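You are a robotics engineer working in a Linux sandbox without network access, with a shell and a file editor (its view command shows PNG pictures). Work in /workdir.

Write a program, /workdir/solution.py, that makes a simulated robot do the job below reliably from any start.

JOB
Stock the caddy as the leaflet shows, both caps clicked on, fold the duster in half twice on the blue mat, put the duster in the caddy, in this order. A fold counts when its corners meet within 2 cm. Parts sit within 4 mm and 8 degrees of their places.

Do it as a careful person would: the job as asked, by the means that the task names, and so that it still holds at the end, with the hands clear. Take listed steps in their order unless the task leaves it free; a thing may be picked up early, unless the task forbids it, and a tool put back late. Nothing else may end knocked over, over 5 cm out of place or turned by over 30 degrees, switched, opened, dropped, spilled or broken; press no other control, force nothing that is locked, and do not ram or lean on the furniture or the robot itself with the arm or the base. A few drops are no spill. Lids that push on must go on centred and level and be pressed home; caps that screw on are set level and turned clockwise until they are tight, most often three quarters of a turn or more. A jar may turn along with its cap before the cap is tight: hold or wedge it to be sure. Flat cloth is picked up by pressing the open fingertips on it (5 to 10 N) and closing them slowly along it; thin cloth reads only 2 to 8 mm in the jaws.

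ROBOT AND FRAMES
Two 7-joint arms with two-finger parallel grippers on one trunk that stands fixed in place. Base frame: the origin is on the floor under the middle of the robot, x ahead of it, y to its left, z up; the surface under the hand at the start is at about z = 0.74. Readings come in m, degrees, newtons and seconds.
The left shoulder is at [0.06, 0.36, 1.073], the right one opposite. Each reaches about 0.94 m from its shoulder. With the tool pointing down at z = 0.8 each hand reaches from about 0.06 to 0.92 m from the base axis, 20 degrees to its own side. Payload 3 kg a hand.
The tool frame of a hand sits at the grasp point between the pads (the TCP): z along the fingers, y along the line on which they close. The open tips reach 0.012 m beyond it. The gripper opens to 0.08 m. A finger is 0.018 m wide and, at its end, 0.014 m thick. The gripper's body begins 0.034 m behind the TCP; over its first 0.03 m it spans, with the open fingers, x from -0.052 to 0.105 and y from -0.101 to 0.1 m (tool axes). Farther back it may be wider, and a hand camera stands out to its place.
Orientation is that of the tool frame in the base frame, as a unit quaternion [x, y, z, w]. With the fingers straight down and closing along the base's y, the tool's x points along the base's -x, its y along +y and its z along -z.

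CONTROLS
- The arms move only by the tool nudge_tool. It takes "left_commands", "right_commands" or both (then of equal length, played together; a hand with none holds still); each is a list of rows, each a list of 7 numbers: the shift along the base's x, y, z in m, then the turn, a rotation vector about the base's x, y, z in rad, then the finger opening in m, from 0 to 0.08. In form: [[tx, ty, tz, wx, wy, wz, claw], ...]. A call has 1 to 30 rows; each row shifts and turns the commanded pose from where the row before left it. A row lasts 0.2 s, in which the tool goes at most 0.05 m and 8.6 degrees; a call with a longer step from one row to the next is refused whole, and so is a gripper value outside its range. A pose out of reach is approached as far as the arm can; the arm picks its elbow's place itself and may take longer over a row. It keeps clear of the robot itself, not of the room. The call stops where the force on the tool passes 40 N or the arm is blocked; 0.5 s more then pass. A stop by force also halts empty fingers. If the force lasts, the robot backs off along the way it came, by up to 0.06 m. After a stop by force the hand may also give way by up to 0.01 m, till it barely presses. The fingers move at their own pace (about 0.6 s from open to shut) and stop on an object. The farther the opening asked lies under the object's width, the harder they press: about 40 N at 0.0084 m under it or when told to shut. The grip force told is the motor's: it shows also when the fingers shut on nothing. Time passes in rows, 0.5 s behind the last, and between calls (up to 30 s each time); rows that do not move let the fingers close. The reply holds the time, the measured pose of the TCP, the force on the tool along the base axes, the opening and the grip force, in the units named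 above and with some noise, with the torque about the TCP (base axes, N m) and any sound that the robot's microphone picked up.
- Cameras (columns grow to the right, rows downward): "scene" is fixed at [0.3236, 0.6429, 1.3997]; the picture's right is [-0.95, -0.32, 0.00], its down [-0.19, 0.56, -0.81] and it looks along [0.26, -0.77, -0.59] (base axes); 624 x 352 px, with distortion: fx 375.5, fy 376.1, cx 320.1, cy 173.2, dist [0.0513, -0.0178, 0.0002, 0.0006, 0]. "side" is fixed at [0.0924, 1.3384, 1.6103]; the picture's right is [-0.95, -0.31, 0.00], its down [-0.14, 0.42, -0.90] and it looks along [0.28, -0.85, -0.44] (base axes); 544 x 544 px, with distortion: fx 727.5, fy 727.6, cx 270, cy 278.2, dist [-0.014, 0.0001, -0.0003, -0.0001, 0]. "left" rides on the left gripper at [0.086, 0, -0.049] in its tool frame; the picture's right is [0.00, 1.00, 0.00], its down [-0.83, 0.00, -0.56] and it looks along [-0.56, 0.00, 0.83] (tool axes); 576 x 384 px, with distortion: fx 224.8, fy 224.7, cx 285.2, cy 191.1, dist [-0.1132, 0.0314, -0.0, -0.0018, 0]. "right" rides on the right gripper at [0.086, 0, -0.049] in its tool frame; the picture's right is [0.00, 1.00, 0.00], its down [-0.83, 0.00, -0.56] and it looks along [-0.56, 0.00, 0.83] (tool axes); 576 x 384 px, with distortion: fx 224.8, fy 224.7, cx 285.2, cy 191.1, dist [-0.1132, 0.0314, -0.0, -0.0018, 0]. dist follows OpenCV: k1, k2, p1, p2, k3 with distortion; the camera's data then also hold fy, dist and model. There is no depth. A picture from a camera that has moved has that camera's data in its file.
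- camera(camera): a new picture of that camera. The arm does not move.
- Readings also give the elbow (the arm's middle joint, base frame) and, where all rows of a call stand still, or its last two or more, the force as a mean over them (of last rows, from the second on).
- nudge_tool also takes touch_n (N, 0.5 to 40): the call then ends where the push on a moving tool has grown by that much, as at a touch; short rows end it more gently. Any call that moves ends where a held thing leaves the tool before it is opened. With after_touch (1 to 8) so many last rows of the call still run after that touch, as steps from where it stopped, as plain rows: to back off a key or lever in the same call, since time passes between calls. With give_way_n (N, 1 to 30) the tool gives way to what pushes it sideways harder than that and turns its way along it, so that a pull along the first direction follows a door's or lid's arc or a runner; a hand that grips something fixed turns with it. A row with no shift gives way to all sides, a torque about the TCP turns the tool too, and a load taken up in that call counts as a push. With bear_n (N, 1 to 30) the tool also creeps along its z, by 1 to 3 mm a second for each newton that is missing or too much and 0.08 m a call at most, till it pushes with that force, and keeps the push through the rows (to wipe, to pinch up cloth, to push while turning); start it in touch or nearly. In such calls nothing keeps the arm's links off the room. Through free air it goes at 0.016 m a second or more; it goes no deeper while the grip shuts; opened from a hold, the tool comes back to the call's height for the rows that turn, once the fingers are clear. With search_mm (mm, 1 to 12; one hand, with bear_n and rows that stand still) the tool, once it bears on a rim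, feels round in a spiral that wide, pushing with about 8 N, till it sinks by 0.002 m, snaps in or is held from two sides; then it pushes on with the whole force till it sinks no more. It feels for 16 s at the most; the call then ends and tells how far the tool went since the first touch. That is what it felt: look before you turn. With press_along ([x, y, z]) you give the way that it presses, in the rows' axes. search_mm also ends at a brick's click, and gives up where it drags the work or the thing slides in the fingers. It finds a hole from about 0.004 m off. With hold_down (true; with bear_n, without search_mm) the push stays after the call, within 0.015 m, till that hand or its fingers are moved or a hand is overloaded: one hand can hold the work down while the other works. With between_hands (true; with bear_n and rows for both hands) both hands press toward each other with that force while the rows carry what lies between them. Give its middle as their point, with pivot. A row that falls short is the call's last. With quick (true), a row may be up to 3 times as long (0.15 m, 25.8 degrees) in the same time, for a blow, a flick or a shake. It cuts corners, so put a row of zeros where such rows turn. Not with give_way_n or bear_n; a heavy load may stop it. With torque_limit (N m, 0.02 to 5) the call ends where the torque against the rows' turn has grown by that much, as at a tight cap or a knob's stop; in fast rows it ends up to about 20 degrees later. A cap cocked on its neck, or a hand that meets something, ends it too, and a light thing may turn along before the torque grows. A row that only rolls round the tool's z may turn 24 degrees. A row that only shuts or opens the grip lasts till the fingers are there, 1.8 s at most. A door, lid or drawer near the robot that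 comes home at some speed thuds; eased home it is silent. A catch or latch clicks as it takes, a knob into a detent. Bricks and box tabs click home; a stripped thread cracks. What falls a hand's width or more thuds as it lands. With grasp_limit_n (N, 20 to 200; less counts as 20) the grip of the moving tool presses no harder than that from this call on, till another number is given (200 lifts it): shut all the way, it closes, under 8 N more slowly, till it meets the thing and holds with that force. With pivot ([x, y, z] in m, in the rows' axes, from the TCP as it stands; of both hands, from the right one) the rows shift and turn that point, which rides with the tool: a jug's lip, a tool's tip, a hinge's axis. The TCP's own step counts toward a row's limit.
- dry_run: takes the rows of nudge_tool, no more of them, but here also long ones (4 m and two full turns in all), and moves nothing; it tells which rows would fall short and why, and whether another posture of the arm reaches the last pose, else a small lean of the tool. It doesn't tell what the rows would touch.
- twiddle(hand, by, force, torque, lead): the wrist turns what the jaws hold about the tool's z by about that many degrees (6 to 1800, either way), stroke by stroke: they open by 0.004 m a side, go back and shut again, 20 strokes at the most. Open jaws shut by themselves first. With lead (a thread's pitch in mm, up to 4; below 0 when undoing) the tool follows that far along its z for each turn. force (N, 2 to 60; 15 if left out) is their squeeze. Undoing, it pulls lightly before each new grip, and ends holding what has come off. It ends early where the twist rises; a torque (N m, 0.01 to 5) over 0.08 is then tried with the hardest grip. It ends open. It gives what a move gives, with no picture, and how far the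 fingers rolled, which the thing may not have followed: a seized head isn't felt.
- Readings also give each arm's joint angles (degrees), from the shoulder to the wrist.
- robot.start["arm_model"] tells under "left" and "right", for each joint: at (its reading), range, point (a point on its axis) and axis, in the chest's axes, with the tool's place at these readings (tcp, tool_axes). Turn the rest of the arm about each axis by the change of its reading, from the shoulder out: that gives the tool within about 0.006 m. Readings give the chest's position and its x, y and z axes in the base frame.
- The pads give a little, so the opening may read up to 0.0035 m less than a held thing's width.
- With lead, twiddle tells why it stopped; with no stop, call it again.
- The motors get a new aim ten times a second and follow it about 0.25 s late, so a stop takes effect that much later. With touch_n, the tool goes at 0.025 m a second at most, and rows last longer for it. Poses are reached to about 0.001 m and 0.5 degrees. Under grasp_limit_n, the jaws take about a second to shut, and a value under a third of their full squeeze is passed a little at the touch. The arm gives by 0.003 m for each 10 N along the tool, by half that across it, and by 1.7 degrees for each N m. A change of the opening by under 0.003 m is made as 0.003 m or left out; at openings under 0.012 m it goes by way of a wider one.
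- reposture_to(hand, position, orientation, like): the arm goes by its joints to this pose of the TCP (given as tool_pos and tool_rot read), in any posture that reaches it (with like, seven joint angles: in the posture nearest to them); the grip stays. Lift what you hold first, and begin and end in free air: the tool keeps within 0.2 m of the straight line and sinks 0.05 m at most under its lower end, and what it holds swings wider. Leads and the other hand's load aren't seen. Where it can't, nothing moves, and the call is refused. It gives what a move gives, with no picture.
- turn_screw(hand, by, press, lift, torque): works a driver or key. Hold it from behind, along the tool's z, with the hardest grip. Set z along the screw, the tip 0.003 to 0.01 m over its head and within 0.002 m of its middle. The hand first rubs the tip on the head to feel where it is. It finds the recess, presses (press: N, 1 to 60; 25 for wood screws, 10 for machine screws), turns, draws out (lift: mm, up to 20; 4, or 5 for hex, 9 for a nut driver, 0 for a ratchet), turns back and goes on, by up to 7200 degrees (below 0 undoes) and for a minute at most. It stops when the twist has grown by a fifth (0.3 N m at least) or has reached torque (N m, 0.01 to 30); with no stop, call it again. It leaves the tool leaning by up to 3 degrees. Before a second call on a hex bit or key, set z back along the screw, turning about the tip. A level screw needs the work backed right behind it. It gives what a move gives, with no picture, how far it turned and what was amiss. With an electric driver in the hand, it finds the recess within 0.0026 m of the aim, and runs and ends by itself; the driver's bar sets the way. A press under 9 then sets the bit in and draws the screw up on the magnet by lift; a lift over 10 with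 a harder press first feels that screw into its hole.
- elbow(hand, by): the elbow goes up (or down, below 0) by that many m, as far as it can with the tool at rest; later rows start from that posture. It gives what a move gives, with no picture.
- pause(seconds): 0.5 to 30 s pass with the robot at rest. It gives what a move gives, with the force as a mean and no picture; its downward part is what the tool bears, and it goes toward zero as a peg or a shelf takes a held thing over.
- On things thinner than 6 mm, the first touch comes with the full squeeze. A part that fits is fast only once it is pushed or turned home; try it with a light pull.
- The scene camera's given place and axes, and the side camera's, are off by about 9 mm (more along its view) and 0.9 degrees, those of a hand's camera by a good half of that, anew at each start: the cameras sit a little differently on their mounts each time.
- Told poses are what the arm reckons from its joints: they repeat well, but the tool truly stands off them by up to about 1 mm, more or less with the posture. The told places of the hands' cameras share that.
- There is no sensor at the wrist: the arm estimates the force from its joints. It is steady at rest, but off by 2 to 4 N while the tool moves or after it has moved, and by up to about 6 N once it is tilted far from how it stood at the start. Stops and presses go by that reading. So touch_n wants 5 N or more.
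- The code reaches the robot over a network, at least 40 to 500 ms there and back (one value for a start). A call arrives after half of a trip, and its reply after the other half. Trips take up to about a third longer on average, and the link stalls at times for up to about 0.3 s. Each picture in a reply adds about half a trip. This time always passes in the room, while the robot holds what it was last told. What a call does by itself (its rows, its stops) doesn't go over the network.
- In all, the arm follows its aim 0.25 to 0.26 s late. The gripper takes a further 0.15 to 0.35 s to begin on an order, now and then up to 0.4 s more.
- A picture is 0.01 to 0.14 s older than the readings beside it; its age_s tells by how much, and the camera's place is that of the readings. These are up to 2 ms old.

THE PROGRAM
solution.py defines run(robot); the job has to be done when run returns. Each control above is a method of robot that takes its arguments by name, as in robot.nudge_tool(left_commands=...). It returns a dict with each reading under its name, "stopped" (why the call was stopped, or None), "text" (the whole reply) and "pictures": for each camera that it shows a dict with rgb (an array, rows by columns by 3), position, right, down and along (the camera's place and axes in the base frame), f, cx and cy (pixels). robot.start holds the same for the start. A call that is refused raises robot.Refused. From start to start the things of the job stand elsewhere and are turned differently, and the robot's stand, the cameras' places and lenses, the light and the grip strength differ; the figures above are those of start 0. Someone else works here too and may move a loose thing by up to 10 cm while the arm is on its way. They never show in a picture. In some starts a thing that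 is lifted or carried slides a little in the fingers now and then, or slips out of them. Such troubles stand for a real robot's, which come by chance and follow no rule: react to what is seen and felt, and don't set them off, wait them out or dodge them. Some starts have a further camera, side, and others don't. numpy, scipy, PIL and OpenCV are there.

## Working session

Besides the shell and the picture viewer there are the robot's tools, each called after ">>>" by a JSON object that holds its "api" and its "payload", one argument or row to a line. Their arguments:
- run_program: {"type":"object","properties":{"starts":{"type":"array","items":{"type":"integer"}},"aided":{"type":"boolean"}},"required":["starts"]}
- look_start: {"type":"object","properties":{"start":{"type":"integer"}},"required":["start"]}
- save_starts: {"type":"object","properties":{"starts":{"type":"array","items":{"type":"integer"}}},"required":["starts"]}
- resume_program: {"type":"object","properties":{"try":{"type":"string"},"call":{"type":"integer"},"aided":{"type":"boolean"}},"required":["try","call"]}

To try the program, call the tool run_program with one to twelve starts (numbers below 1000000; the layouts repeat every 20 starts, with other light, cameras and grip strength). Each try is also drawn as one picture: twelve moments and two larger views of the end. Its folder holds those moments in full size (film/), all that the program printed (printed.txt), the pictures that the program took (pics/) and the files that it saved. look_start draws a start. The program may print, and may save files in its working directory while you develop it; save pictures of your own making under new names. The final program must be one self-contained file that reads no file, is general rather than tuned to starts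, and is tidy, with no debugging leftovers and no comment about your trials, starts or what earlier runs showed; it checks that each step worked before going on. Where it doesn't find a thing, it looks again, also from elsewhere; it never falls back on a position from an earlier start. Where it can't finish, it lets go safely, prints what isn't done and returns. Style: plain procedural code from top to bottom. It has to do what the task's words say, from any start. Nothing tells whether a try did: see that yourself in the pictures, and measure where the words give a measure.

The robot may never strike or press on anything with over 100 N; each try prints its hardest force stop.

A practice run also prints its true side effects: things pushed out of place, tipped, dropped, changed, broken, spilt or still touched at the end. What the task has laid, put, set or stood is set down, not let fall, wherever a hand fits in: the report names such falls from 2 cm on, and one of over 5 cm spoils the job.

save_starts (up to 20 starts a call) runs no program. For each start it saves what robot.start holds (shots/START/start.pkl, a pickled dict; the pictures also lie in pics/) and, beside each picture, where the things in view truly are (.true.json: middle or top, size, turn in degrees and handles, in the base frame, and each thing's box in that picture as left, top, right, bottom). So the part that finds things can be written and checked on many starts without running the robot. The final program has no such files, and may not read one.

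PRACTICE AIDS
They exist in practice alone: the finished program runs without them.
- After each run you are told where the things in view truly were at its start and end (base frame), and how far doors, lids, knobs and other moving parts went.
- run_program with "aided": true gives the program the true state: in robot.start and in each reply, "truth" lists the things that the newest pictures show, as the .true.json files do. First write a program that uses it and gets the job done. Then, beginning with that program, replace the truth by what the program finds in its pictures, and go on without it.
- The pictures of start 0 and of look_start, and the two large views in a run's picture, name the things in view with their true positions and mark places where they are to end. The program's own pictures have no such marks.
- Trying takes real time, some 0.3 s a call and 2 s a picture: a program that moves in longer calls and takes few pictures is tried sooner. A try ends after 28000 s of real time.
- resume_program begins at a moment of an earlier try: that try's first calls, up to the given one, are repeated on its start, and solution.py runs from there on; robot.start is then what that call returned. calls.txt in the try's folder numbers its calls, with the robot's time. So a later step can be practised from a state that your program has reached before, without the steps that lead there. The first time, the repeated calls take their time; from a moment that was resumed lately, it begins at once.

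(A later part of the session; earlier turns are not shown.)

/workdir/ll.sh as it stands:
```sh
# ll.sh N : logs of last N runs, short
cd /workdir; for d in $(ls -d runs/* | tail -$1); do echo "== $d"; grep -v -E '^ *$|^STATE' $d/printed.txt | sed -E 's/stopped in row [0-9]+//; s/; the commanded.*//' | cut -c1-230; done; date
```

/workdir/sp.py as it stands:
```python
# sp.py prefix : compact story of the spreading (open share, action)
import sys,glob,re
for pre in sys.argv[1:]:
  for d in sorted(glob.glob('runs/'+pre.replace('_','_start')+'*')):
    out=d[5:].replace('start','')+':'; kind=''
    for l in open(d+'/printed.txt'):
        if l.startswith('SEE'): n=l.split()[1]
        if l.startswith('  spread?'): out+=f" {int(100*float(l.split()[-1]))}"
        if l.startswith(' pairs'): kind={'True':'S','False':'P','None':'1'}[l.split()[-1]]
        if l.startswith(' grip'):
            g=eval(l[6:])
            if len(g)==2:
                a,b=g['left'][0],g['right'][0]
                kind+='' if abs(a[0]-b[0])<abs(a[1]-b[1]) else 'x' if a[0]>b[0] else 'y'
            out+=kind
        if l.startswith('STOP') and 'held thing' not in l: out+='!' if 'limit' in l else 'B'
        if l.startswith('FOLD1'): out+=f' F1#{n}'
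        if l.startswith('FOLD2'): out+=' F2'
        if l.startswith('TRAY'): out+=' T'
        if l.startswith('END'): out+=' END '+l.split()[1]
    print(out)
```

```bash
cd /workdir && python fs.py 065 072 079 | grep -o "m[0-9]* L([-0-9 ]*) R([-0-9 ]*)" | sort -k1,1V | paste -sd' ' | fold -w 220
```

```text
m2 L(-3 4) R(-3 8) m2 L(9 2) R(3 4) m3 L(-1 -3) R(-3 -1) m3 L(-1 0) R(-18 -12) m3 L(-1 7) R(-3 8) m3 L(-2 1) R(-1 8) m3 L(-2 5) R(-9 9) m3 L(-3 3) R(-2 11) m3 L(-4 0) R(1 2) m3 L(0 1) R(-4 2) m3 L(1 -5) R(1 -4) m3 L(2 -5
) R(-1 1) m3 L(3 -10) R(-1 -2) m3 L(4 0) R(0 1) m4 L(-1 4) R(-3 5) m4 L(-1 6) R(11 5) m4 L(-17 5) R(-11 4) m4 L(-2 -7) R(-6 1) m4 L(-3 -3) R(-2 7) m4 L(-3 -4) R(5 -1) m4 L(-3 -6) R(-5 -4) m4 L(-3 1) R(-1 7) m4 L(-3 5) R(
0 4) m4 L(-4 2) R(7 8) m4 L(-5 -4) R(1 4) m4 L(-5 -7) R(3 0) m4 L(10 -2) R(0 2) m4 L(16 -5) R(3 2) m4 L(2 -11) R(-6 -1) m4 L(3 -3) R(-4 3) m4 L(5 1) R(-1 5) m5 L(-16 16) R(7 8) m5 L(-2 -5) R(-12 -18) m5 L(-2 0) R(-2 5) m
5 L(-2 2) R(-1 10) m5 L(-3 1) R(-1 14) m5 L(-3 4) R(0 16) m5 L(-4 -1) R(4 3) m5 L(-6 -5) R(-13 -7) m5 L(0 -2) R(-2 0) m5 L(1 -2) R(0 11) m6 L(-22 -7) R(-3 -1) m6 L(-3 -15) R(23 -6) m6 L(-4 1) R(5 4) m6 L(-6 -6) R(-6 -3) 
m6 L(-6 -8) R(15 4) m6 L(-7 -7) R(-5 -4) m6 L(13 -2) R(12 17) m6 L(2 1) R(3 14) m6 L(24 -6) R(-8 7) m6 L(3 -1) R(-5 3) m6 L(4 -5) R(2 -3) m7 L(-3 -5) R(-1 -2) m7 L(-5 4) R(-5 8) m7 L(0 5) R(8 8) m7 L(10 -1) R(-2 4) m8 L(
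-4 4) R(-5 16) m8 L(18 30) R(-2 11) m8 L(2 0) R(-3 -2) m8 L(26 5) R(-18 -5) m9 L(-10 -14) R(-2 -5) m9 L(-4 8) R(-4 14) m9 L(13 9) R(-6 10) m9 L(4 -12) R(3 -4) m11 L(-13 -14) R(3 -13) m12 L(3 -4) R(-3 -3) m18 L(-3 0) R(-2
 8)
```

>>> {"api": "run_program", "payload": {
  "starts": [424,431,444,451,435,422,428,429],
  "aided": true
}}

```text
start 424: the program ran to its end; ended at 758 s after 306 calls; force stops 2, the hardest at 40 N; side effects: none; picture: runs/080_start424/film.png
truly, at the start (base frame, m): screen spray middle [0.437, -0.24, 0.788], turned 23.0 degrees; swab tube middle [0.598, -0.274, 0.775], turned 95.0 degrees; dusting brush middle [0.524, -0.213, 0.777], turned 43.0 degrees; key cleaner middle [0.531, -0.341, 0.78], turned -100.0 degrees; spray cap middle [0.22, -0.231, 0.753], turned -96.0 degrees; tube cap middle [0.243, -0.134, 0.748], turned 131.0 degrees; duster middle [0.455, 0.002, 0.76], its own corners [[0.42, -0.008, 0.741], [0.476, -0.066, 0.741], [0.437, -0.082, 0.772], [0.509, 0.114, 0.742]], 24% lying open; blue mat top [0.547, -0.157, 0.74], turned -90.0 degrees; caddy top [0.342, -0.386, 0.744], turned -90.0 degrees; caddy middle [0.374, -0.386, 0.752], turned -90.0 degrees; caddy leaflet middle [0.755, -0.204, 0.873], turned -96.0 degrees; postal box lid flap middle [0.402, 0.3, 0.741], turned to 0.0 degrees (shut 90.0, open 0.0)
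truly, at the end (base frame, m): screen spray middle [0.465, -0.321, 0.792], turned -19.0 degrees; swab tube middle [0.466, -0.37, 0.779], turned 153.0 degrees; dusting brush middle [0.467, -0.415, 0.781], turned -170.0 degrees; key cleaner middle [0.466, -0.457, 0.784], turned 178.0 degrees; spray cap middle [0.465, -0.321, 0.831], turned -97.0 degrees; tube cap middle [0.466, -0.37, 0.815], turned -4.0 degrees; duster middle [0.337, -0.375, 0.748], its own corners [[0.28, -0.303, 0.749], [0.278, -0.297, 0.745], [0.271, -0.316, 0.748], [0.273, -0.317, 0.745]], 26% lying open; blue mat top [0.547, -0.157, 0.74], turned -90.0 degrees; caddy top [0.342, -0.385, 0.744], turned -90.0 degrees; caddy middle [0.374, -0.385, 0.752], turned -90.0 degrees; postal box lid middle [0.402, 0.397, 0.741], turned to 0.0 degrees (shut 90.0, open 0.0); postal box left lid wing middle [0.514, 0.394, 0.741], turned to 0.0 degrees (shut 90.0, open 0.0); postal box back wall middle [0.402, 0.499, 0.741], turned to -0.0 degrees (shut 90.0, open 0.0); postal box left back ear middle [0.524, 0.5, 0.741], turned to 0.0 degrees (shut 90.0, open 0.0); postal box lid flap middle [0.402, 0.3, 0.741], turned to 0.0 degrees (shut 90.0, open 0.0); postal box right lid wing middle [0.29, 0.394, 0.741], turned to 0.0 degrees (shut 90.0, open 0.0)
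truly, parts that move: postal box lid flap turns from 90 (shut) to 0 (open) degrees: 0 at the start, 0 to 0 on the way, 0 at the end; postal box lid turns from 90 (shut) to 0 (open) degrees: 0 at the start, 0 to 0 on the way, 0 at the end; postal box left lid wing turns from 90 (shut) to 0 (open) degrees: 0 at the start, 0 to 0 on the way, 0 at the end; postal box right lid wing turns from 90 (shut) to 0 (open) degrees: 0 at the start, 0 to 0 on the way, 0 at the end; postal box back wall turns from 90 (shut) to 0 (open) degrees: -0 at the start, -0 to -0 on the way, -0 at the end; postal box left back ear turns from 90 (shut) to 0 (open) degrees: 0 at the start, 0 to 0 on the way, 0 at the end; postal box right back ear turns from 90 (shut) to 0 (open) degrees: 0 at the start, 0 to 0 on the way, 0 at the end

start 431: the program ran to its end; ended at 1564 s after 643 calls; force stops 3, the hardest at 40 N; side effects: none; picture: runs/080_start431/film.png
truly, at the start (base frame, m): screen spray middle [0.737, -0.382, 0.788], turned 149.0 degrees; swab tube middle [0.5, -0.222, 0.775], turned 146.0 degrees; dusting brush middle [0.561, -0.242, 0.777], turned -60.0 degrees; key cleaner middle [0.438, -0.23, 0.78], turned -52.0 degrees; spray cap middle [0.357, -0.205, 0.753], turned 171.0 degrees; tube cap middle [0.45, -0.145, 0.748], turned 136.0 degrees; duster middle [0.385, -0.012, 0.762], its own corners [[0.339, -0.019, 0.741], [0.392, -0.098, 0.741], [0.33, -0.057, 0.783], [0.477, 0.069, 0.743]], 19% lying open; blue mat top [0.547, -0.157, 0.74], turned -90.0 degrees; caddy top [0.342, -0.386, 0.744], turned -90.0 degrees; caddy middle [0.374, -0.386, 0.752], turned -90.0 degrees; caddy leaflet middle [0.746, -0.123, 0.873], turned -90.0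 degrees
truly, at the end (base frame, m): screen spray middle [0.467, -0.319, 0.792], turned 153.0 degrees; swab tube middle [0.467, -0.369, 0.779], turned 172.0 degrees; dusting brush middle [0.466, -0.417, 0.781], turned -179.0 degrees; key cleaner middle [0.466, -0.457, 0.784], turned -62.0 degrees; spray cap middle [0.467, -0.319, 0.831], turned 171.0 degrees; tube cap middle [0.467, -0.369, 0.815], turned 94.0 degrees; duster middle [0.334, -0.388, 0.749], its own corners [[0.262, -0.339, 0.764], [0.276, -0.323, 0.749], [0.265, -0.326, 0.747], [0.269, -0.329, 0.746]], 27% lying open; blue mat top [0.547, -0.157, 0.74], turned -90.0 degrees; caddy top [0.342, -0.385, 0.744], turned -90.0 degrees; caddy middle [0.374, -0.385, 0.752], turned -90.0 degrees; postal box lid middle [0.402, 0.397, 0.741], turned to 0.0 degrees (shut 90.0, open 0.0); postal box left lid wing middle [0.514, 0.394, 0.741], turned to 0.0 degrees (shut 90.0, open 0.0); postal box back wall middle [0.402, 0.499, 0.741], turned to -0.0 degrees (shut 90.0, open 0.0); postal box left back ear middle [0.524, 0.5, 0.741], turned to 0.0 degrees (shut 90.0, open 0.0); postal box lid flap middle [0.402, 0.3, 0.741], turned to 0.0 degrees (shut 90.0, open 0.0); postal box right lid wing middle [0.29, 0.394, 0.741], turned to 0.0 degrees (shut 90.0, open 0.0)
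truly, parts that move: postal box lid flap turns from 90 (shut) to 0 (open) degrees: 0 at the start, 0 to 0 on the way, 0 at the end; postal box lid turns from 90 (shut) to 0 (open) degrees: 0 at the start, 0 to 0 on the way, 0 at the end; postal box left lid wing turns from 90 (shut) to 0 (open) degrees: 0 at the start, 0 to 0 on the way, 0 at the end; postal box right lid wing turns from 90 (shut) to 0 (open) degrees: 0 at the start, 0 to 0 on the way, 0 at the end; postal box back wall turns from 90 (shut) to 0 (open) degrees: -0 at the start, -0 to -0 on the way, -0 at the end; postal box left back ear turns from 90 (shut) to 0 (open) degrees: 0 at the start, 0 to 0 on the way, 0 at the end; postal box right back ear turns from 90 (shut) to 0 (open) degrees: 0 at the start, 0 to 0 on the way, 0 at the end

start 444: the program ran to its end; ended at 823 s after 326 calls; force stops 0; side effects: none; picture: runs/080_start444/film.png
truly, at the start (base frame, m): screen spray middle [0.437, -0.24, 0.788], turned 23.0 degrees; swab tube middle [0.598, -0.274, 0.775], turned 95.0 degrees; dusting brush middle [0.524, -0.213, 0.777], turned 43.0 degrees; key cleaner middle [0.531, -0.341, 0.78], turned -100.0 degrees; spray cap middle [0.22, -0.231, 0.753], turned -96.0 degrees; tube cap middle [0.243, -0.134, 0.748], turned 131.0 degrees; duster middle [0.455, 0.002, 0.76], its own corners [[0.42, -0.008, 0.741], [0.476, -0.066, 0.741], [0.437, -0.082, 0.772], [0.509, 0.114, 0.742]], 24% lying open; blue mat top [0.547, -0.157, 0.74], turned -90.0 degrees; caddy top [0.342, -0.386, 0.744], turned -90.0 degrees; caddy middle [0.374, -0.386, 0.752], turned -90.0 degrees; caddy leaflet middle [0.755, -0.204, 0.873], turned -96.0 degrees; keyboard middle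 [0.09, -0.708, 1.044], turned -180.0 degrees
truly, at the end (base frame, m): screen spray middle [0.465, -0.321, 0.792], turned -19.0 degrees; swab tube middle [0.467, -0.371, 0.779], turned 152.0 degrees; dusting brush middle [0.466, -0.416, 0.781], turned -170.0 degrees; key cleaner middle [0.466, -0.457, 0.784], turned 177.0 degrees; spray cap middle [0.465, -0.321, 0.831], turned -98.0 degrees; tube cap middle [0.467, -0.371, 0.815], turned -27.0 degrees; duster middle [0.334, -0.384, 0.75], its own corners [[0.257, -0.337, 0.745], [0.268, -0.331, 0.745], [0.254, -0.344, 0.761], [0.258, -0.325, 0.751]], 26% lying open; blue mat top [0.547, -0.157, 0.74], turned -90.0 degrees; caddy top [0.342, -0.386, 0.744], turned -90.0 degrees; caddy middle [0.374, -0.386, 0.752], turned -90.0 degrees; postal box lid middle [0.402, 0.397, 0.741], turned to 0.0 degrees (shut 90.0, open 0.0); postal box left lid wing middle [0.514, 0.394, 0.741], turned to 0.0 degrees (shut 90.0, open 0.0); postal box back wall middle [0.402, 0.499, 0.741], turned to -0.0 degrees (shut 90.0, open 0.0); postal box left back ear middle [0.524, 0.5, 0.741], turned to 0.0 degrees (shut 90.0, open 0.0); postal box lid flap middle [0.402, 0.3, 0.741], turned to 0.0 degrees (shut 90.0, open 0.0); postal box right lid wing middle [0.29, 0.394, 0.741], turned to 0.0 degrees (shut 90.0, open 0.0)
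truly, parts that move: postal box lid flap turns from 90 (shut) to 0 (open) degrees: 0 at the start, 0 to 0 on the way, 0 at the end; postal box lid turns from 90 (shut) to 0 (open) degrees: 0 at the start, 0 to 0 on the way, 0 at the end; postal box left lid wing turns from 90 (shut) to 0 (open) degrees: 0 at the start, 0 to 0 on the way, 0 at the end; postal box right lid wing turns from 90 (shut) to 0 (open) degrees: 0 at the start, 0 to 0 on the way, 0 at the end; postal box left back ear turns from 90 (shut) to 0 (open) degrees: 0 at the start, 0 to 0 on the way, 0 at the end; postal box back wall turns from 90 (shut) to 0 (open) degrees: -0 at the start, -0 to -0 on the way, -0 at the end; postal box left side turns from 90 (shut) to 0 (open) degrees: 0 at the start, 0 to 0 on the way, 0 at the end; postal box right back ear turns from 90 (shut) to 0 (open) degrees: 0 at the start, 0 to 0 on the way, 0 at the end

start 451: the program ran to its end; ended at 578 s after 266 calls; force stops 1, the hardest at 40 N; side effects: none; picture: runs/080_start451/film.png
truly, at the start (base frame, m): screen spray middle [0.737, -0.382, 0.788], turned 149.0 degrees; swab tube middle [0.5, -0.222, 0.775], turned 146.0 degrees; dusting brush middle [0.561, -0.242, 0.777], turned -60.0 degrees; key cleaner middle [0.438, -0.231, 0.78], turned -52.0 degrees; spray cap middle [0.357, -0.205, 0.753], turned 171.0 degrees; tube cap middle [0.45, -0.145, 0.748], turned 136.0 degrees; duster middle [0.385, -0.012, 0.762], its own corners [[0.339, -0.019, 0.741], [0.392, -0.098, 0.741], [0.33, -0.057, 0.783], [0.477, 0.069, 0.743]], 19% lying open; blue mat top [0.547, -0.158, 0.74], turned -90.0 degrees; caddy top [0.342, -0.386, 0.744], turned -90.0 degrees; caddy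 leaflet middle [0.746, -0.124, 0.873], turned -90.0 degrees; caddy middle [0.374, -0.386, 0.752], turned -90.0 degrees; postal box lid flap middle [0.402, 0.3, 0.741], turned to 0.0 degrees (shut 90.0, open 0.0); keyboard middle [0.09, -0.708, 1.044], turned 180.0 degrees
truly, at the end (base frame, m): screen spray middle [0.467, -0.319, 0.792], turned 148.0 degrees; swab tube middle [0.466, -0.37, 0.779], turned 172.0 degrees; dusting brush middle [0.467, -0.416, 0.781], turned -179.0 degrees; key cleaner middle [0.465, -0.458, 0.784], turned -84.0 degrees; spray cap middle [0.467, -0.319, 0.831], turned 170.0 degrees; tube cap middle [0.466, -0.37, 0.815], turned 84.0 degrees; duster middle [0.336, -0.385, 0.748], its own corners [[0.269, -0.327, 0.75], [0.271, -0.315, 0.755], [0.271, -0.315, 0.747], [0.274, -0.322, 0.745]], 26% lying open; blue mat top [0.547, -0.158, 0.74], turned -90.0 degrees; caddy top [0.342, -0.386, 0.744], turned -90.0 degrees; caddy middle [0.374, -0.386, 0.752], turned -90.0 degrees; postal box lid middle [0.402, 0.397, 0.741], turned to 0.0 degrees (shut 90.0, open 0.0); postal box left lid wing middle [0.514, 0.394, 0.741], turned to 0.0 degrees (shut 90.0, open 0.0); postal box back wall middle [0.402, 0.499, 0.741], turned to -0.0 degrees (shut 90.0, open 0.0); postal box left back ear middle [0.524, 0.5, 0.741], turned to 0.0 degrees (shut 90.0, open 0.0); postal box lid flap middle [0.402, 0.3, 0.741], turned to 0.0 degrees (shut 90.0, open 0.0); postal box right lid wing middle [0.29, 0.394, 0.741], turned to 0.0 degrees (shut 90.0, open 0.0)
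truly, parts that move: postal box lid flap turns from 90 (shut) to 0 (open) degrees: 0 at the start, 0 to 0 on the way, 0 at the end; postal box lid turns from 90 (shut) to 0 (open) degrees: 0 at the start, 0 to 0 on the way, 0 at the end; postal box left lid wing turns from 90 (shut) to 0 (open) degrees: 0 at the start, 0 to 0 on the way, 0 at the end; postal box right lid wing turns from 90 (shut) to 0 (open) degrees: 0 at the start, 0 to 0 on the way, 0 at the end; postal box back wall turns from 90 (shut) to 0 (open) degrees: -0 at the start, -0 to -0 on the way, -0 at the end; postal box left back ear turns from 90 (shut) to 0 (open) degrees: 0 at the start, 0 to 0 on the way, 0 at the end; postal box right back ear turns from 90 (shut) to 0 (open) degrees: 0 at the start, 0 to 0 on the way, 0 at the end

start 435: the program ran to its end; ended at 1350 s after 537 calls; force stops 3, the hardest at 40 N; side effects: none; picture: runs/080_start435/film.png
truly, at the start (base frame, m): screen spray middle [0.571, -0.144, 0.788], turned -168.0 degrees; swab tube middle [0.734, -0.421, 0.775], turned -102.0 degrees; dusting brush middle [0.667, -0.448, 0.777], turned 36.0 degrees; key cleaner middle [0.526, -0.206, 0.78], turned -101.0 degrees; spray cap middle [0.642, -0.253, 0.753], turned -15.0 degrees; tube cap middle [0.537, -0.251, 0.748], turned -104.0 degrees; duster middle [0.479, 0.048, 0.76], its own corners [[0.435, 0.04, 0.741], [0.498, -0.027, 0.741], [0.445, -0.025, 0.77], [0.533, 0.139, 0.742]], 19% lying open; blue mat top [0.647, -0.157, 0.74], turned -90.0 degrees; caddy top [0.442, -0.386, 0.744], turned -90.0 degrees; caddy middle [0.474, -0.386, 0.752], turned -90.0 degrees; postal box lid flap middle [0.502, 0.3, 0.741], turned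 to 0.0 degrees (shut 90.0, open 0.0); keyboard middle [0.19, -0.708, 1.044], turned -180.0 degrees; caddy leaflet middle [0.83, -0.136, 0.873], turned -91.0 degrees
truly, at the end (base frame, m): screen spray middle [0.567, -0.319, 0.792], turned -177.0 degrees; swab tube middle [0.567, -0.37, 0.779], turned -54.0 degrees; dusting brush middle [0.566, -0.416, 0.781], turned 90.0 degrees; key cleaner middle [0.567, -0.458, 0.784], turned -100.0 degrees; spray cap middle [0.637, -0.198, 0.753], turned 21.0 degrees; tube cap middle [0.567, -0.37, 0.815], turned -89.0 degrees; duster middle [0.436, -0.385, 0.748], its own corners [[0.369, -0.321, 0.75], [0.365, -0.324, 0.753], [0.365, -0.324, 0.755], [0.372, -0.322, 0.748]], 26% lying open; blue mat top [0.647, -0.157, 0.74], turned -90.0 degrees; caddy top [0.442, -0.385, 0.744], turned -90.0 degrees; caddy middle [0.474, -0.385, 0.752], turned -90.0 degrees; postal box lid middle [0.502, 0.397, 0.741], turned to 0.0 degrees (shut 90.0, open 0.0); postal box right lid wing middle [0.39, 0.394, 0.741], turned to 0.0 degrees (shut 90.0, open 0.0); postal box back wall middle [0.502, 0.499, 0.741], turned to -0.0 degrees (shut 90.0, open 0.0); postal box right back ear middle [0.38, 0.5, 0.741], turned to 0.0 degrees (shut 90.0, open 0.0); postal box lid flap middle [0.502, 0.3, 0.741], turned to 0.0 degrees (shut 90.0, open 0.0); postal box left lid wing middle [0.614, 0.394, 0.741], turned to 0.0 degrees (shut 90.0, open 0.0)
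truly, parts that move: postal box lid flap turns from 90 (shut) to 0 (open) degrees: 0 at the start, 0 to 0 on the way, 0 at the end; postal box right lid wing turns from 90 (shut) to 0 (open) degrees: 0 at the start, 0 to 0 on the way, 0 at the end; postal box lid turns from 90 (shut) to 0 (open) degrees: 0 at the start, 0 to 0 on the way, 0 at the end; postal box back wall turns from 90 (shut) to 0 (open) degrees: -0 at the start, -0 to -0 on the way, -0 at the end; postal box left lid wing turns from 90 (shut) to 0 (open) degrees: 0 at the start, 0 to 0 on the way, 0 at the end; postal box right back ear turns from 90 (shut) to 0 (open) degrees: 0 at the start, 0 to 0 on the way, 0 at the end; postal box left back ear turns from 90 (shut) to 0 (open) degrees: 0 at the start, 0 to 0 on the way, 0 at the end

start 422: the program ran to its end; ended at 2022 s after 847 calls; force stops 0; side effects: none; picture: runs/080_start422/film.png
truly, at the start (base frame, m): screen spray middle [0.645, -0.112, 0.788], turned -2.0 degrees; swab tube middle [0.859, -0.442, 0.775], turned -165.0 degrees; dusting brush middle [0.79, -0.149, 0.777], turned -145.0 degrees; key cleaner middle [0.836, -0.268, 0.78], turned -106.0 degrees; spray cap middle [0.564, -0.124, 0.753], turned -67.0 degrees; tube cap middle [0.682, -0.165, 0.748], turned -146.0 degrees; duster middle [0.65, 0.013, 0.765], its own corners [[0.609, 0.004, 0.741], [0.631, -0.064, 0.741], [0.585, -0.053, 0.741], [0.716, 0.047, 0.741]], 18% lying open; blue mat top [0.847, -0.158, 0.74], turned -90.0 degrees; caddy top [0.631, -0.347, 0.744], turned -130.0 degrees; postal box lid flap middle [0.702, 0.3, 0.741], turned to 0.0 degrees (shut 90.0, open 0.0); keyboard middle [0.39, -0.708, 1.044],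 turned 180.0 degrees; caddy middle [0.655, -0.368, 0.752], turned -130.0 degrees; postal box right lid wing middle [0.59, 0.394, 0.741], turned to 0.0 degrees (shut 90.0, open 0.0); postal box lid middle [0.702, 0.397, 0.741], turned to 0.0 degrees (shut 90.0, open 0.0)
truly, at the end (base frame, m): screen spray middle [0.768, -0.376, 0.792], turned -11.0 degrees; swab tube middle [0.735, -0.415, 0.779], turned -127.0 degrees; dusting brush middle [0.707, -0.451, 0.781], turned -155.0 degrees; key cleaner middle [0.678, -0.481, 0.784], turned 131.0 degrees; spray cap middle [0.768, -0.376, 0.831], turned -69.0 degrees; tube cap middle [0.735, -0.415, 0.815], turned -147.0 degrees; duster middle [0.647, -0.332, 0.749], its own corners [[0.645, -0.243, 0.761], [0.642, -0.241, 0.751], [0.636, -0.248, 0.758], [0.648, -0.249, 0.772]], 26% lying open; blue mat top [0.847, -0.158, 0.74], turned -90.0 degrees; caddy top [0.631, -0.347, 0.744], turned -130.0 degrees; caddy middle [0.655, -0.368, 0.752], turned -130.0 degrees; postal box right lid wing middle [0.59, 0.394, 0.741], turned to 0.0 degrees (shut 90.0, open 0.0); postal box right back ear middle [0.58, 0.5, 0.741], turned to 0.0 degrees (shut 90.0, open 0.0); postal box lid middle [0.702, 0.397, 0.741], turned to 0.0 degrees (shut 90.0, open 0.0); postal box back wall middle [0.702, 0.499, 0.741], turned to -0.0 degrees (shut 90.0, open 0.0); postal box lid flap middle [0.702, 0.3, 0.741], turned to 0.0 degrees (shut 90.0, open 0.0); postal box right side middle [0.58, 0.607, 0.741], turned to 0.0 degrees (shut 90.0, open 0.0)
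truly, parts that move: postal box lid flap turns from 90 (shut) to 0 (open) degrees: 0 at the start, 0 to 0 on the way, 0 at the end; postal box right lid wing turns from 90 (shut) to 0 (open) degrees: 0 at the start, 0 to 0 on the way, 0 at the end; postal box lid turns from 90 (shut) to 0 (open) degrees: 0 at the start, 0 to 0 on the way, 0 at the end; postal box right back ear turns from 90 (shut) to 0 (open) degrees: 0 at the start, 0 to 0 on the way, 0 at the end; tool box lid turns from 0 (shut) to 105 (open) degrees: -0 at the start, -0 to -0 on the way, -0 at the end; postal box back wall turns from 90 (shut) to 0 (open) degrees: -0 at the start, -0 to -0 on the way, -0 at the end; postal box right side turns from 90 (shut) to 0 (open) degrees: 0 at the start, 0 to 0 on the way, 0 at the end; postal box left lid wing turns from 90 (shut) to 0 (open) degrees: 0 at the start, 0 to 0 on the way, 0 at the end

start 428: the program ran to its end; ended at 1180 s after 505 calls; force stops 0; side effects: none; picture: runs/080_start428/film.png
truly, at the start (base frame, m): screen spray middle [0.484, -0.179, 0.788], turned 106.0 degrees; swab tube middle [0.786, -0.459, 0.775], turned -138.0 degrees; dusting brush middle [0.734, -0.191, 0.777], turned 115.0 degrees; key cleaner middle [0.781, -0.252, 0.78], turned -81.0 degrees; spray cap middle [0.508, -0.259, 0.753], turned -116.0 degrees; tube cap middle [0.581, -0.21, 0.748], turned -85.0 degrees; duster middle [0.533, -0.033, 0.758], its own corners [[0.505, -0.061, 0.741], [0.575, -0.081, 0.741], [0.521, -0.103, 0.778], [0.525, 0.072, 0.743]], 19% lying open; blue mat top [0.747, -0.207, 0.74], turned -90.0 degrees; caddy top [0.542, -0.436, 0.744], turned -90.0 degrees; caddy middle [0.574, -0.436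, 0.752], turned -90.0 degrees; postal box lid flap middle [0.602, 0.25, 0.741], turned to 0.0 degrees (shut 90.0, open 0.0); keyboard middle [0.29, -0.758, 1.044], turned -180.0 degrees
truly, at the end (base frame, m): screen spray middle [0.667, -0.369, 0.792], turned 96.0 degrees; swab tube middle [0.667, -0.42, 0.779], turned -136.0 degrees; dusting brush middle [0.666, -0.466, 0.781], turned -148.0 degrees; key cleaner middle [0.666, -0.507, 0.784], turned -163.0 degrees; spray cap middle [0.667, -0.369, 0.831], turned -117.0 degrees; tube cap middle [0.667, -0.42, 0.815], turned -79.0 degrees; duster middle [0.539, -0.425, 0.749], its own corners [[0.477, -0.358, 0.746], [0.474, -0.362, 0.747], [0.478, -0.354, 0.756], [0.48, -0.368, 0.752]], 25% lying open; blue mat top [0.747, -0.207, 0.74], turned -90.0 degrees; caddy top [0.542, -0.435, 0.744], turned -90.0 degrees; caddy middle [0.574, -0.435, 0.752], turned -90.0 degrees; postal box right lid wing middle [0.49, 0.344, 0.741], turned to 0.0 degrees (shut 90.0, open 0.0); postal box right back ear middle [0.48, 0.45, 0.741], turned to 0.0 degrees (shut 90.0, open 0.0); postal box lid middle [0.602, 0.347, 0.741], turned to 0.0 degrees (shut 90.0, open 0.0); postal box back wall middle [0.602, 0.449, 0.741], turned to -0.0 degrees (shut 90.0, open 0.0); postal box lid flap middle [0.602, 0.25, 0.741], turned to 0.0 degrees (shut 90.0, open 0.0); postal box right side middle [0.48, 0.557, 0.741], turned to 0.0 degrees (shut 90.0, open 0.0)
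truly, parts that move: postal box lid flap turns from 90 (shut) to 0 (open) degrees: 0 at the start, 0 to 0 on the way, 0 at the end; postal box right lid wing turns from 90 (shut) to 0 (open) degrees: 0 at the start, 0 to 0 on the way, 0 at the end; postal box right back ear turns from 90 (shut) to 0 (open) degrees: 0 at the start, 0 to 0 on the way, 0 at the end; postal box lid turns from 90 (shut) to 0 (open) degrees: 0 at the start, 0 to 0 on the way, 0 at the end; postal box back wall turns from 90 (shut) to 0 (open) degrees: -0 at the start, -0 to -0 on the way, -0 at the end; postal box right side turns from 90 (shut) to 0 (open) degrees: 0 at the start, 0 to 0 on the way, 0 at the end; postal box left lid wing turns from 90 (shut) to 0 (open) degrees: 0 at the start, 0 to 0 on the way, 0 at the end; postal box left back ear turns from 90 (shut) to 0 (open) degrees: 0 at the start, 0 to 0 on the way, 0 at the end

start 429: the program ran to its end; ended at 704 s after 297 calls; force stops 0; side effects: none; picture: runs/080_start429/film.png
truly, at the start (base frame, m): screen spray middle [0.732, -0.237, 0.788], turned 84.0 degrees; swab tube middle [0.839, -0.24, 0.775], turned 143.0 degrees; dusting brush middle [0.601, -0.166, 0.777], turned -44.0 degrees; key cleaner middle [0.761, -0.296, 0.78], turned -63.0 degrees; spray cap middle [0.674, -0.256, 0.753], turned 139.0 degrees; tube cap middle [0.583, -0.232, 0.748], turned -80.0 degrees; duster middle [0.637, -0.011, 0.759], its own corners [[0.583, -0.021, 0.741], [0.643, -0.083, 0.741], [0.684, -0.11, 0.752], [0.697, 0.096, 0.741]], 32% lying open; blue mat top [0.797, -0.207, 0.74], turned -90.0 degrees; caddy top [0.592, -0.436, 0.744], turned -90.0 degrees; caddy middle [0.624, -0.436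, 0.752], turned -90.0 degrees; postal box lid flap middle [0.652, 0.25, 0.741], turned to 0.0 degrees (shut 90.0, open 0.0); keyboard middle [0.34, -0.758, 1.044], turned -180.0 degrees; postal box right lid wing middle [0.54, 0.344, 0.741], turned to 0.0 degrees (shut 90.0, open 0.0); postal box lid middle [0.652, 0.347, 0.741], turned to 0.0 degrees (shut 90.0, open 0.0)
truly, at the end (base frame, m): screen spray middle [0.716, -0.369, 0.792], turned 81.0 degrees; swab tube middle [0.716, -0.421, 0.779], turned -124.0 degrees; dusting brush middle [0.716, -0.465, 0.781], turned -28.0 degrees; key cleaner middle [0.717, -0.507, 0.784], turned 10.0 degrees; spray cap middle [0.716, -0.369, 0.831], turned 137.0 degrees; tube cap middle [0.716, -0.421, 0.815], turned -44.0 degrees; duster middle [0.589, -0.435, 0.748], its own corners [[0.524, -0.372, 0.75], [0.523, -0.368, 0.748], [0.526, -0.37, 0.747], [0.526, -0.37, 0.745]], 26% lying open; blue mat top [0.797, -0.207, 0.74], turned -90.0 degrees; caddy top [0.592, -0.435, 0.744], turned -90.0 degrees; caddy middle [0.624, -0.435, 0.752], turned -90.0 degrees; postal box right lid wing middle [0.54, 0.344, 0.741], turned to 0.0 degrees (shut 90.0, open 0.0); postal box right back ear middle [0.53, 0.45, 0.741], turned to 0.0 degrees (shut 90.0, open 0.0); postal box lid middle [0.652, 0.347, 0.741], turned to 0.0 degrees (shut 90.0, open 0.0); postal box back wall middle [0.652, 0.449, 0.741], turned to -0.0 degrees (shut 90.0, open 0.0); postal box lid flap middle [0.652, 0.25, 0.741], turned to 0.0 degrees (shut 90.0, open 0.0); postal box right side middle [0.53, 0.557, 0.741], turned to 0.0 degrees (shut 90.0, open 0.0)
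truly, parts that move: postal box lid flap turns from 90 (shut) to 0 (open) degrees: 0 at the start, 0 to 0 on the way, 0 at the end; postal box right lid wing turns from 90 (shut) to 0 (open) degrees: 0 at the start, 0 to 0 on the way, 0 at the end; postal box lid turns from 90 (shut) to 0 (open) degrees: 0 at the start, 0 to 0 on the way, 0 at the end; postal box right back ear turns from 90 (shut) to 0 (open) degrees: 0 at the start, 0 to 0 on the way, 0 at the end; postal box back wall turns from 90 (shut) to 0 (open) degrees: -0 at the start, -0 to -0 on the way, -0 at the end; postal box right side turns from 90 (shut) to 0 (open) degrees: 0 at the start, 0 to 0 on the way, 0 at the end; postal box left lid wing turns from 90 (shut) to 0 (open) degrees: 0 at the start, 0 to 0 on the way, 0 at the end; postal box left back ear turns from 90 (shut) to 0 (open) degrees: 0 at the start, 0 to 0 on the way, 0 at the end
```

```bash
cd /workdir && python sp.py 080; python fs.py 080 | cut -c1-220; grep -l leant runs/080*/printed.txt; grep -h "^STOP.*\(limit\|blocked\)" runs/080*/printed.txt | sed 's/stopped in row//; s/the force on the tool passed its limit at//' | cut -c1-270; awk '/STOCKED/{exit} {print}' runs/080_start435/printed.txt | cut -c1-200 | head -70
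```

```text
080_422: 18P 68P 86S 99 99 F1#6 F2 341 341 26Px 80P 80 80S 96 97 F1#16 51P 56S 99 98 F1#21 50P 97 97 97P 89S 99 98 F1#29 F2 T 341 37P 65P 87S 101 100 F1#41 F2 T END 2022.4
080_424: 24P 61P!! 53Py 84 83S 100 99 F1#8 F2 T END 757.6
080_428: 19P 57Sy 83S 100 100 F1#6 F2 T 35Py 35P 64Py 64P 98 97 97 F1#19 F2 T END 1179.9
080_429: 32S 65S 78Px 87 87S 100 99 F1#8 F2 T END 703.9
080_431: 19P 281 28Px 43Px 73Py 70S 98 98!! F1#9 F2 T 35Px! 88 86Px 94 93P 88S 98 98 98Py 88 87S 97 98 F1#28 F2 T END 1564.0
080_435: 19P 46Py 87Sy 88P!!! 91S 99 98 F1#8 F2 T 41P 78Py 69Py 84S 83Py 95 97 F1#21 F2 T END 1349.7
080_444: 24P 56S 67S 70Px 93S 96S 99 99 F1#9 F2 T END 823.2
080_451: 19P 42P 90S 99 99! F1#6 F2 T END 578.4
080_422
 #6 m5 L(-4 -7) R(-1 -1) |F2 w9 (2 -5)(-25 -93) 96/96
 #16 m12 L(10 14) R(-3 15)
 #21 m13 L(-6 -9) R(-12 -6)
 #29 m3 L(-5 -2) R(-27 5) |F2 w3 (-2 -1)(28 -24) 39/45 |S (-2 3)(19 -10) 26/31 est23 |
     T#33 w3 m6 (-4 -1 1)(0 1 13)(28 -20 15) 37/40 est40
 #41 m4 L(-2 0) R(-2 3) |F2 w6 (1 -6)(0 -15) 15/25 |S (-2 -4)(-3 -8) 9/15 est0 |
     T#45 w2 m10 (1 1 3)(1 -6 12)(-8 -24 1) 26/26 est24 est10 |X (4 1 10)(10 -2 21)(0 -9 7) 12/23 OK
080_424
 #8 m4 L(-4 3) R(-7 4) |F2 w4 (4 -51)(5 -59) 61/61 |S (-1 12)(3 7) 12/12 est7 |
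     T#12 w8 m9 (-2 0 2)(0 4 3)(-4 -15 3) 20/20 est19 est16 est4 |X (-2 1 3)(5 20 0)(7 14 4) 21/21 OK
080_428
 #6 m3 L(0 -1) R(-1 7) |F2 w3 (-3 -2)(0 -10) 10/21 |S (-5 2)(-6 -8) 10/17 est13 |
     T#10 w3 m8 (1 2 4)(-3 1 5)(-3 -15 13) 18/20 est21 est32
 #19 m5 L(-4 -7) R(-17 -14) |F2 w3 (2 0)(11 -20) 22/24 |S (0 3)(5 -18) 21/22 est0 |S (0 4)(2 -18) 22/22 est0 |
     T#24 w3 m7 (-2 -5 0)(2 1 9)(4 -21 2) 22/23 est20 est12 |X (-3 -4 1)(1 4 10)(4 -10 6) 14/15 OK
080_429
 #8 m4 L(-2 0) R(-1 1) |F2 w4 (5 11)(12 -70) 81/82 |S (-5 12)(-5 13) 14/14 est0 |
     T#12 w4 m7 (0 0 2)(-3 2 3)(-2 -2 5) 4/6 est5 |X (0 0 2)(-3 2 3)(-2 -2 5) 4/6 OK
080_431
 #9 m6 L(0 7) R(-14 10) |F2 w5 (-3 6)(13 -24) 34/47 |S (-2 7)(5 5) 7/14 est9 |
     T#13 w9 m8 (1 6 2)(-1 7 4)(1 -4 15) 11/16 est16 est40
 #28 m6 L(-6 3) R(-7 10) |F2 w4 (13 5)(9 -44) 49/57 |S (8 6)(-5 2) 14/21 est6 |
     T#32 w8 m10 (-4 3 1)(7 6 3)(-8 -10 18) 21/26 est0 |X (-4 3 1)(7 6 3)(-8 -10 18) 21/26 OK
080_435
 #8 m2 L(0 1) R(-3 4) |F2 w4 (-2 0)(-6 -14) 17/21 |S (-5 2)(-8 -8) 13/13 est10 |
     T#12 w4 m27 (-1 1 4)(-5 1 4)(-27 -38 0) 47/47 est43
 #21 m5 L(-4 2) R(6 17) |F2 w4 (2 -4)(5 4) 9/16 |S (-4 6)(-1 9) 9/12 est0 |
     T#25 w5 m6 (-3 1 2)(-7 -2 5)(-7 -2 7) 7/10 est4 |X (-3 1 2)(-7 -2 5)(-7 -2 7) 7/10 OK
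 Not done: the spray cap is not in its place.
080_444
 #9 m4 L(-12 0) R(-5 3) |F2 w4 (-2 17)(2 6) 19/31 |S (-8 21)(-7 16) 22/23 est0 |
     T#13 w4 m12 (-12 -4 0)(-8 8 6)(-16 -10 16) 19/25 est0 |X (-12 -4 0)(-9 8 6)(-16 -10 16) 19/25 OK
080_451
 #6 m4 L(-7 -2) R(-6 5) |F2 w4 (-8 -4)(1 -47) 48/53 |S (-9 1)(-4 3) 9/10 est6 |
     T#10 w4 m4 (-5 2 3)(-6 -1 12)(-8 -13 6) 15/16 est16 est13 |X (-3 7 2)(-3 7 10)(-5 -5 5) 12/13 OK
STOP 280.7  2 (left hand):  40 N (th [([0.3402, 0.1384, 0.7562], [0.234, 0.296, 1.3419], [11.0, 20.6, 20.9, 153.0, -39.9, 20.2, 3.4]), ([0.3342, -0.0838, 0.7567], [0.1769, -0.211, 1.3391], [56.0, 20.9, -9.6, 150.6, -12.9, 16.0, -28.3])]
STOP 292.0  2 (left hand):  40 N (th [([0.3436, 0.1325, 0.7559], [0.2361, 0.294, 1.34], [11.3, 21.2, 21.1, 152.0, -39.4, 20.3, 3.3])]
STOP 604.4  2 (left hand):  40 N (th [([0.4352, 0.1271, 0.7558], [0.2669, 0.3019, 1.3181], [7.9, 27.3, 20.6, 139.1, -42.9, 26.8, -20.0]), ([0.4472, -0.1018, 0.7548], [0.219, -0.2101, 1.3159], [47.7, 27.5, -11.7, 137.6, -8.0, 21.3, -48.2])]
STOP 605.0  1 (left hand):  40 N (th [([0.4358, 0.1269, 0.7552], [0.268, 0.302, 1.3181], [7.9, 27.4, 20.5, 139.1, -43.2, 26.6, -19.8]), ([0.4472, -0.102, 0.7548], [0.219, -0.2101, 1.3159], [47.7, 27.5, -11.7, 137.6, -8.0, 21.3, -48.1])]
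STOP 859.5  2 (right hand):  40 N (t [([0.5384, 0.0458, 0.7559], [0.314, 0.285, 1.2639], [9.9, 40.4, 21.6, 114.4, -13.4, 35.6, -132.3]), ([0.3261, 0.0132, 0.7545], [0.1499, -0.1651, 1.3191], [70.8, 26.9, -14.5, 141.7, -14.8, 13.2, 108.3])]
STOP 337.1  2 (right hand):  40 N (t [([0.3227, 0.0215, 0.7537], [0.1781, -0.1801, 1.3189], [57.2, 26.5, -1.3, 141.4, 2.3, 12.3, -11.1])]
STOP 352.6  2 (right hand):  40 N (t [([0.3283, 0.0241, 0.7539], [0.181, -0.181, 1.318], [56.2, 26.9, -0.8, 140.5, 2.1, 12.8, -11.5])]
STOP 364.5  2 (right hand):  40 N (t [([0.3348, 0.0258, 0.7545], [0.1841, -0.181, 1.3161], [55.4, 27.2, -0.6, 139.5, 1.7, 13.7, -11.7])]
STOP 382.1  1 (left hand):  40 N (th [([0.4366, 0.1337, 0.755], [0.265, 0.2999, 1.3201], [9.6, 26.7, 18.1, 140.0, -42.7, 24.9, -23.5])]
calib [ 0.566 -0.386  0.064 -0.398  2.07  -4.019 -0.347 -0.244 -0.384] 0.98
screen spray [ 0.5706 -0.1446  0.74  ] 0.58
spray cap [ 0.6414 -0.2535  0.74  ] 0.73
swab tube [ 0.7334 -0.4211  0.74  ] 0.69
tube cap [ 0.5373 -0.2511  0.74  ] 0.66
dusting brush [ 0.6673 -0.4479  0.74  ] 0.94
key cleaner [ 0.5258 -0.2064  0.74  ] 0.78
hover screen spray [83.  0.] [ 0.5708 -0.1448  0.74  ] 0.77
  grip [ 0.5709 -0.1442  0.8042] 0.0307
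  held 0.92 0.92 [ 0.   0.1 -0.2] [ 0.  0. -0.]
  over 80.0 [ 0.5658 -0.3859  0.0187]
  touch 0.0003  [0.9 0.1 0.3]
  seated screen spray [0.9 0.2 0. ] 0.89
hover spray cap [3. 0.] [ 0.6415 -0.2535  0.74  ] 0.85
  grip [ 0.6414 -0.253   0.757 ] 0.0239
STOP 68.0 stopped in row 5 (right hand): the held thing left the tool; the commanded pose  
  moved? tube cap [ 0.5425 -0.2523  0.74  ] 0.16
  seated spray cap [0.7 0.7 0. ] 0.53
hover swab tube [2. 0.] [ 0.7332 -0.421   0.74  ] 0.74
  grip [ 0.7336 -0.4213  0.7941] 0.0246
  held 0.96 0.96 [ 0.3  0.5 -0.1] [-0.2  0.  -0. ]
  over 51.0 [ 0.5659 -0.3859 -0.0073]
  touch 0.0001  [0.8 0.2 0.1]
  seated swab tube [0.6 0.2 0. ] 0.97
hover tube cap [58.  0.] [ 0.5373 -0.2511  0.74  ] 0.8
  grip [ 0.5371 -0.2505  0.7536] 0.026
  held 0.93 0.93 [ 0.1  0.1 -1.2] [-0.2 -0.   0. ]
  over 74.0 [ 0.566  -0.3859 -0.0767]
  touch 0.0015  [0.8 0.9 1.5]
NOTE 111.5 {'heard': 'snap'}
  pressed -0.0002 snap
  seated tube cap [ 0.7 -1.1  0. ] 0.78
hover dusting brush [29.  0.] [ 0.6671 -0.4478  0.74  ] 0.85
  grip [ 0.6673 -0.4476  0.7838] 0.0193
  held 1.0 1.0 [ 1.1  0.  -0.2] [-0.4  0.   0. ]
  over 84.0 [ 0.5658 -0.386   0.0261]
  touch 0.0005  [ 0.  -0.4  0.5]
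  seated dusting brush [0.1 0.6 0. ] 0.9
hover key cleaner [78.  0.] [ 0.5259 -0.2069  0.74  ] 0.66
  grip [ 0.5261 -0.2064  0.7981] 0.0174
  held 0.94 0.94 [-0.3  0.2  0.1] [-0.1 -0.   0. ]
  over 79.0 [ 0.5663 -0.3859 -0.4668]
  touch -0.0  [ 0.5 -0.3 -0. ]
  seated key cleaner [ 0.3 -4.3  0. ] 0.92
  seated swab tube [0.2 0.3 0. ] 0.81
  seated screen spray [0.8 0.5 0. ] 0.88
  seated tube cap [0.8 0.6 0. ] 0.75
  seated spray cap [3.3 3.  0. ] 0.44
  seated key cleaner [ 0.5 -0.   0. ] 0.98
  seated dusting brush [-0.1  0.7  0. ] 1.0
  seated spray cap [4.5 2.2 0. ] 0.55
STATE {'mat': [0.2998, -0.5172, 0.06667], 'leaflet': [0.73436, -0.13669, -0.13333], 'caddy': [0.56603, -0.38615, -0.05594], 'mount': [-0.3976, 2.0695, -4.0193, -0.3469, -0.2435, -0.3841]}
```

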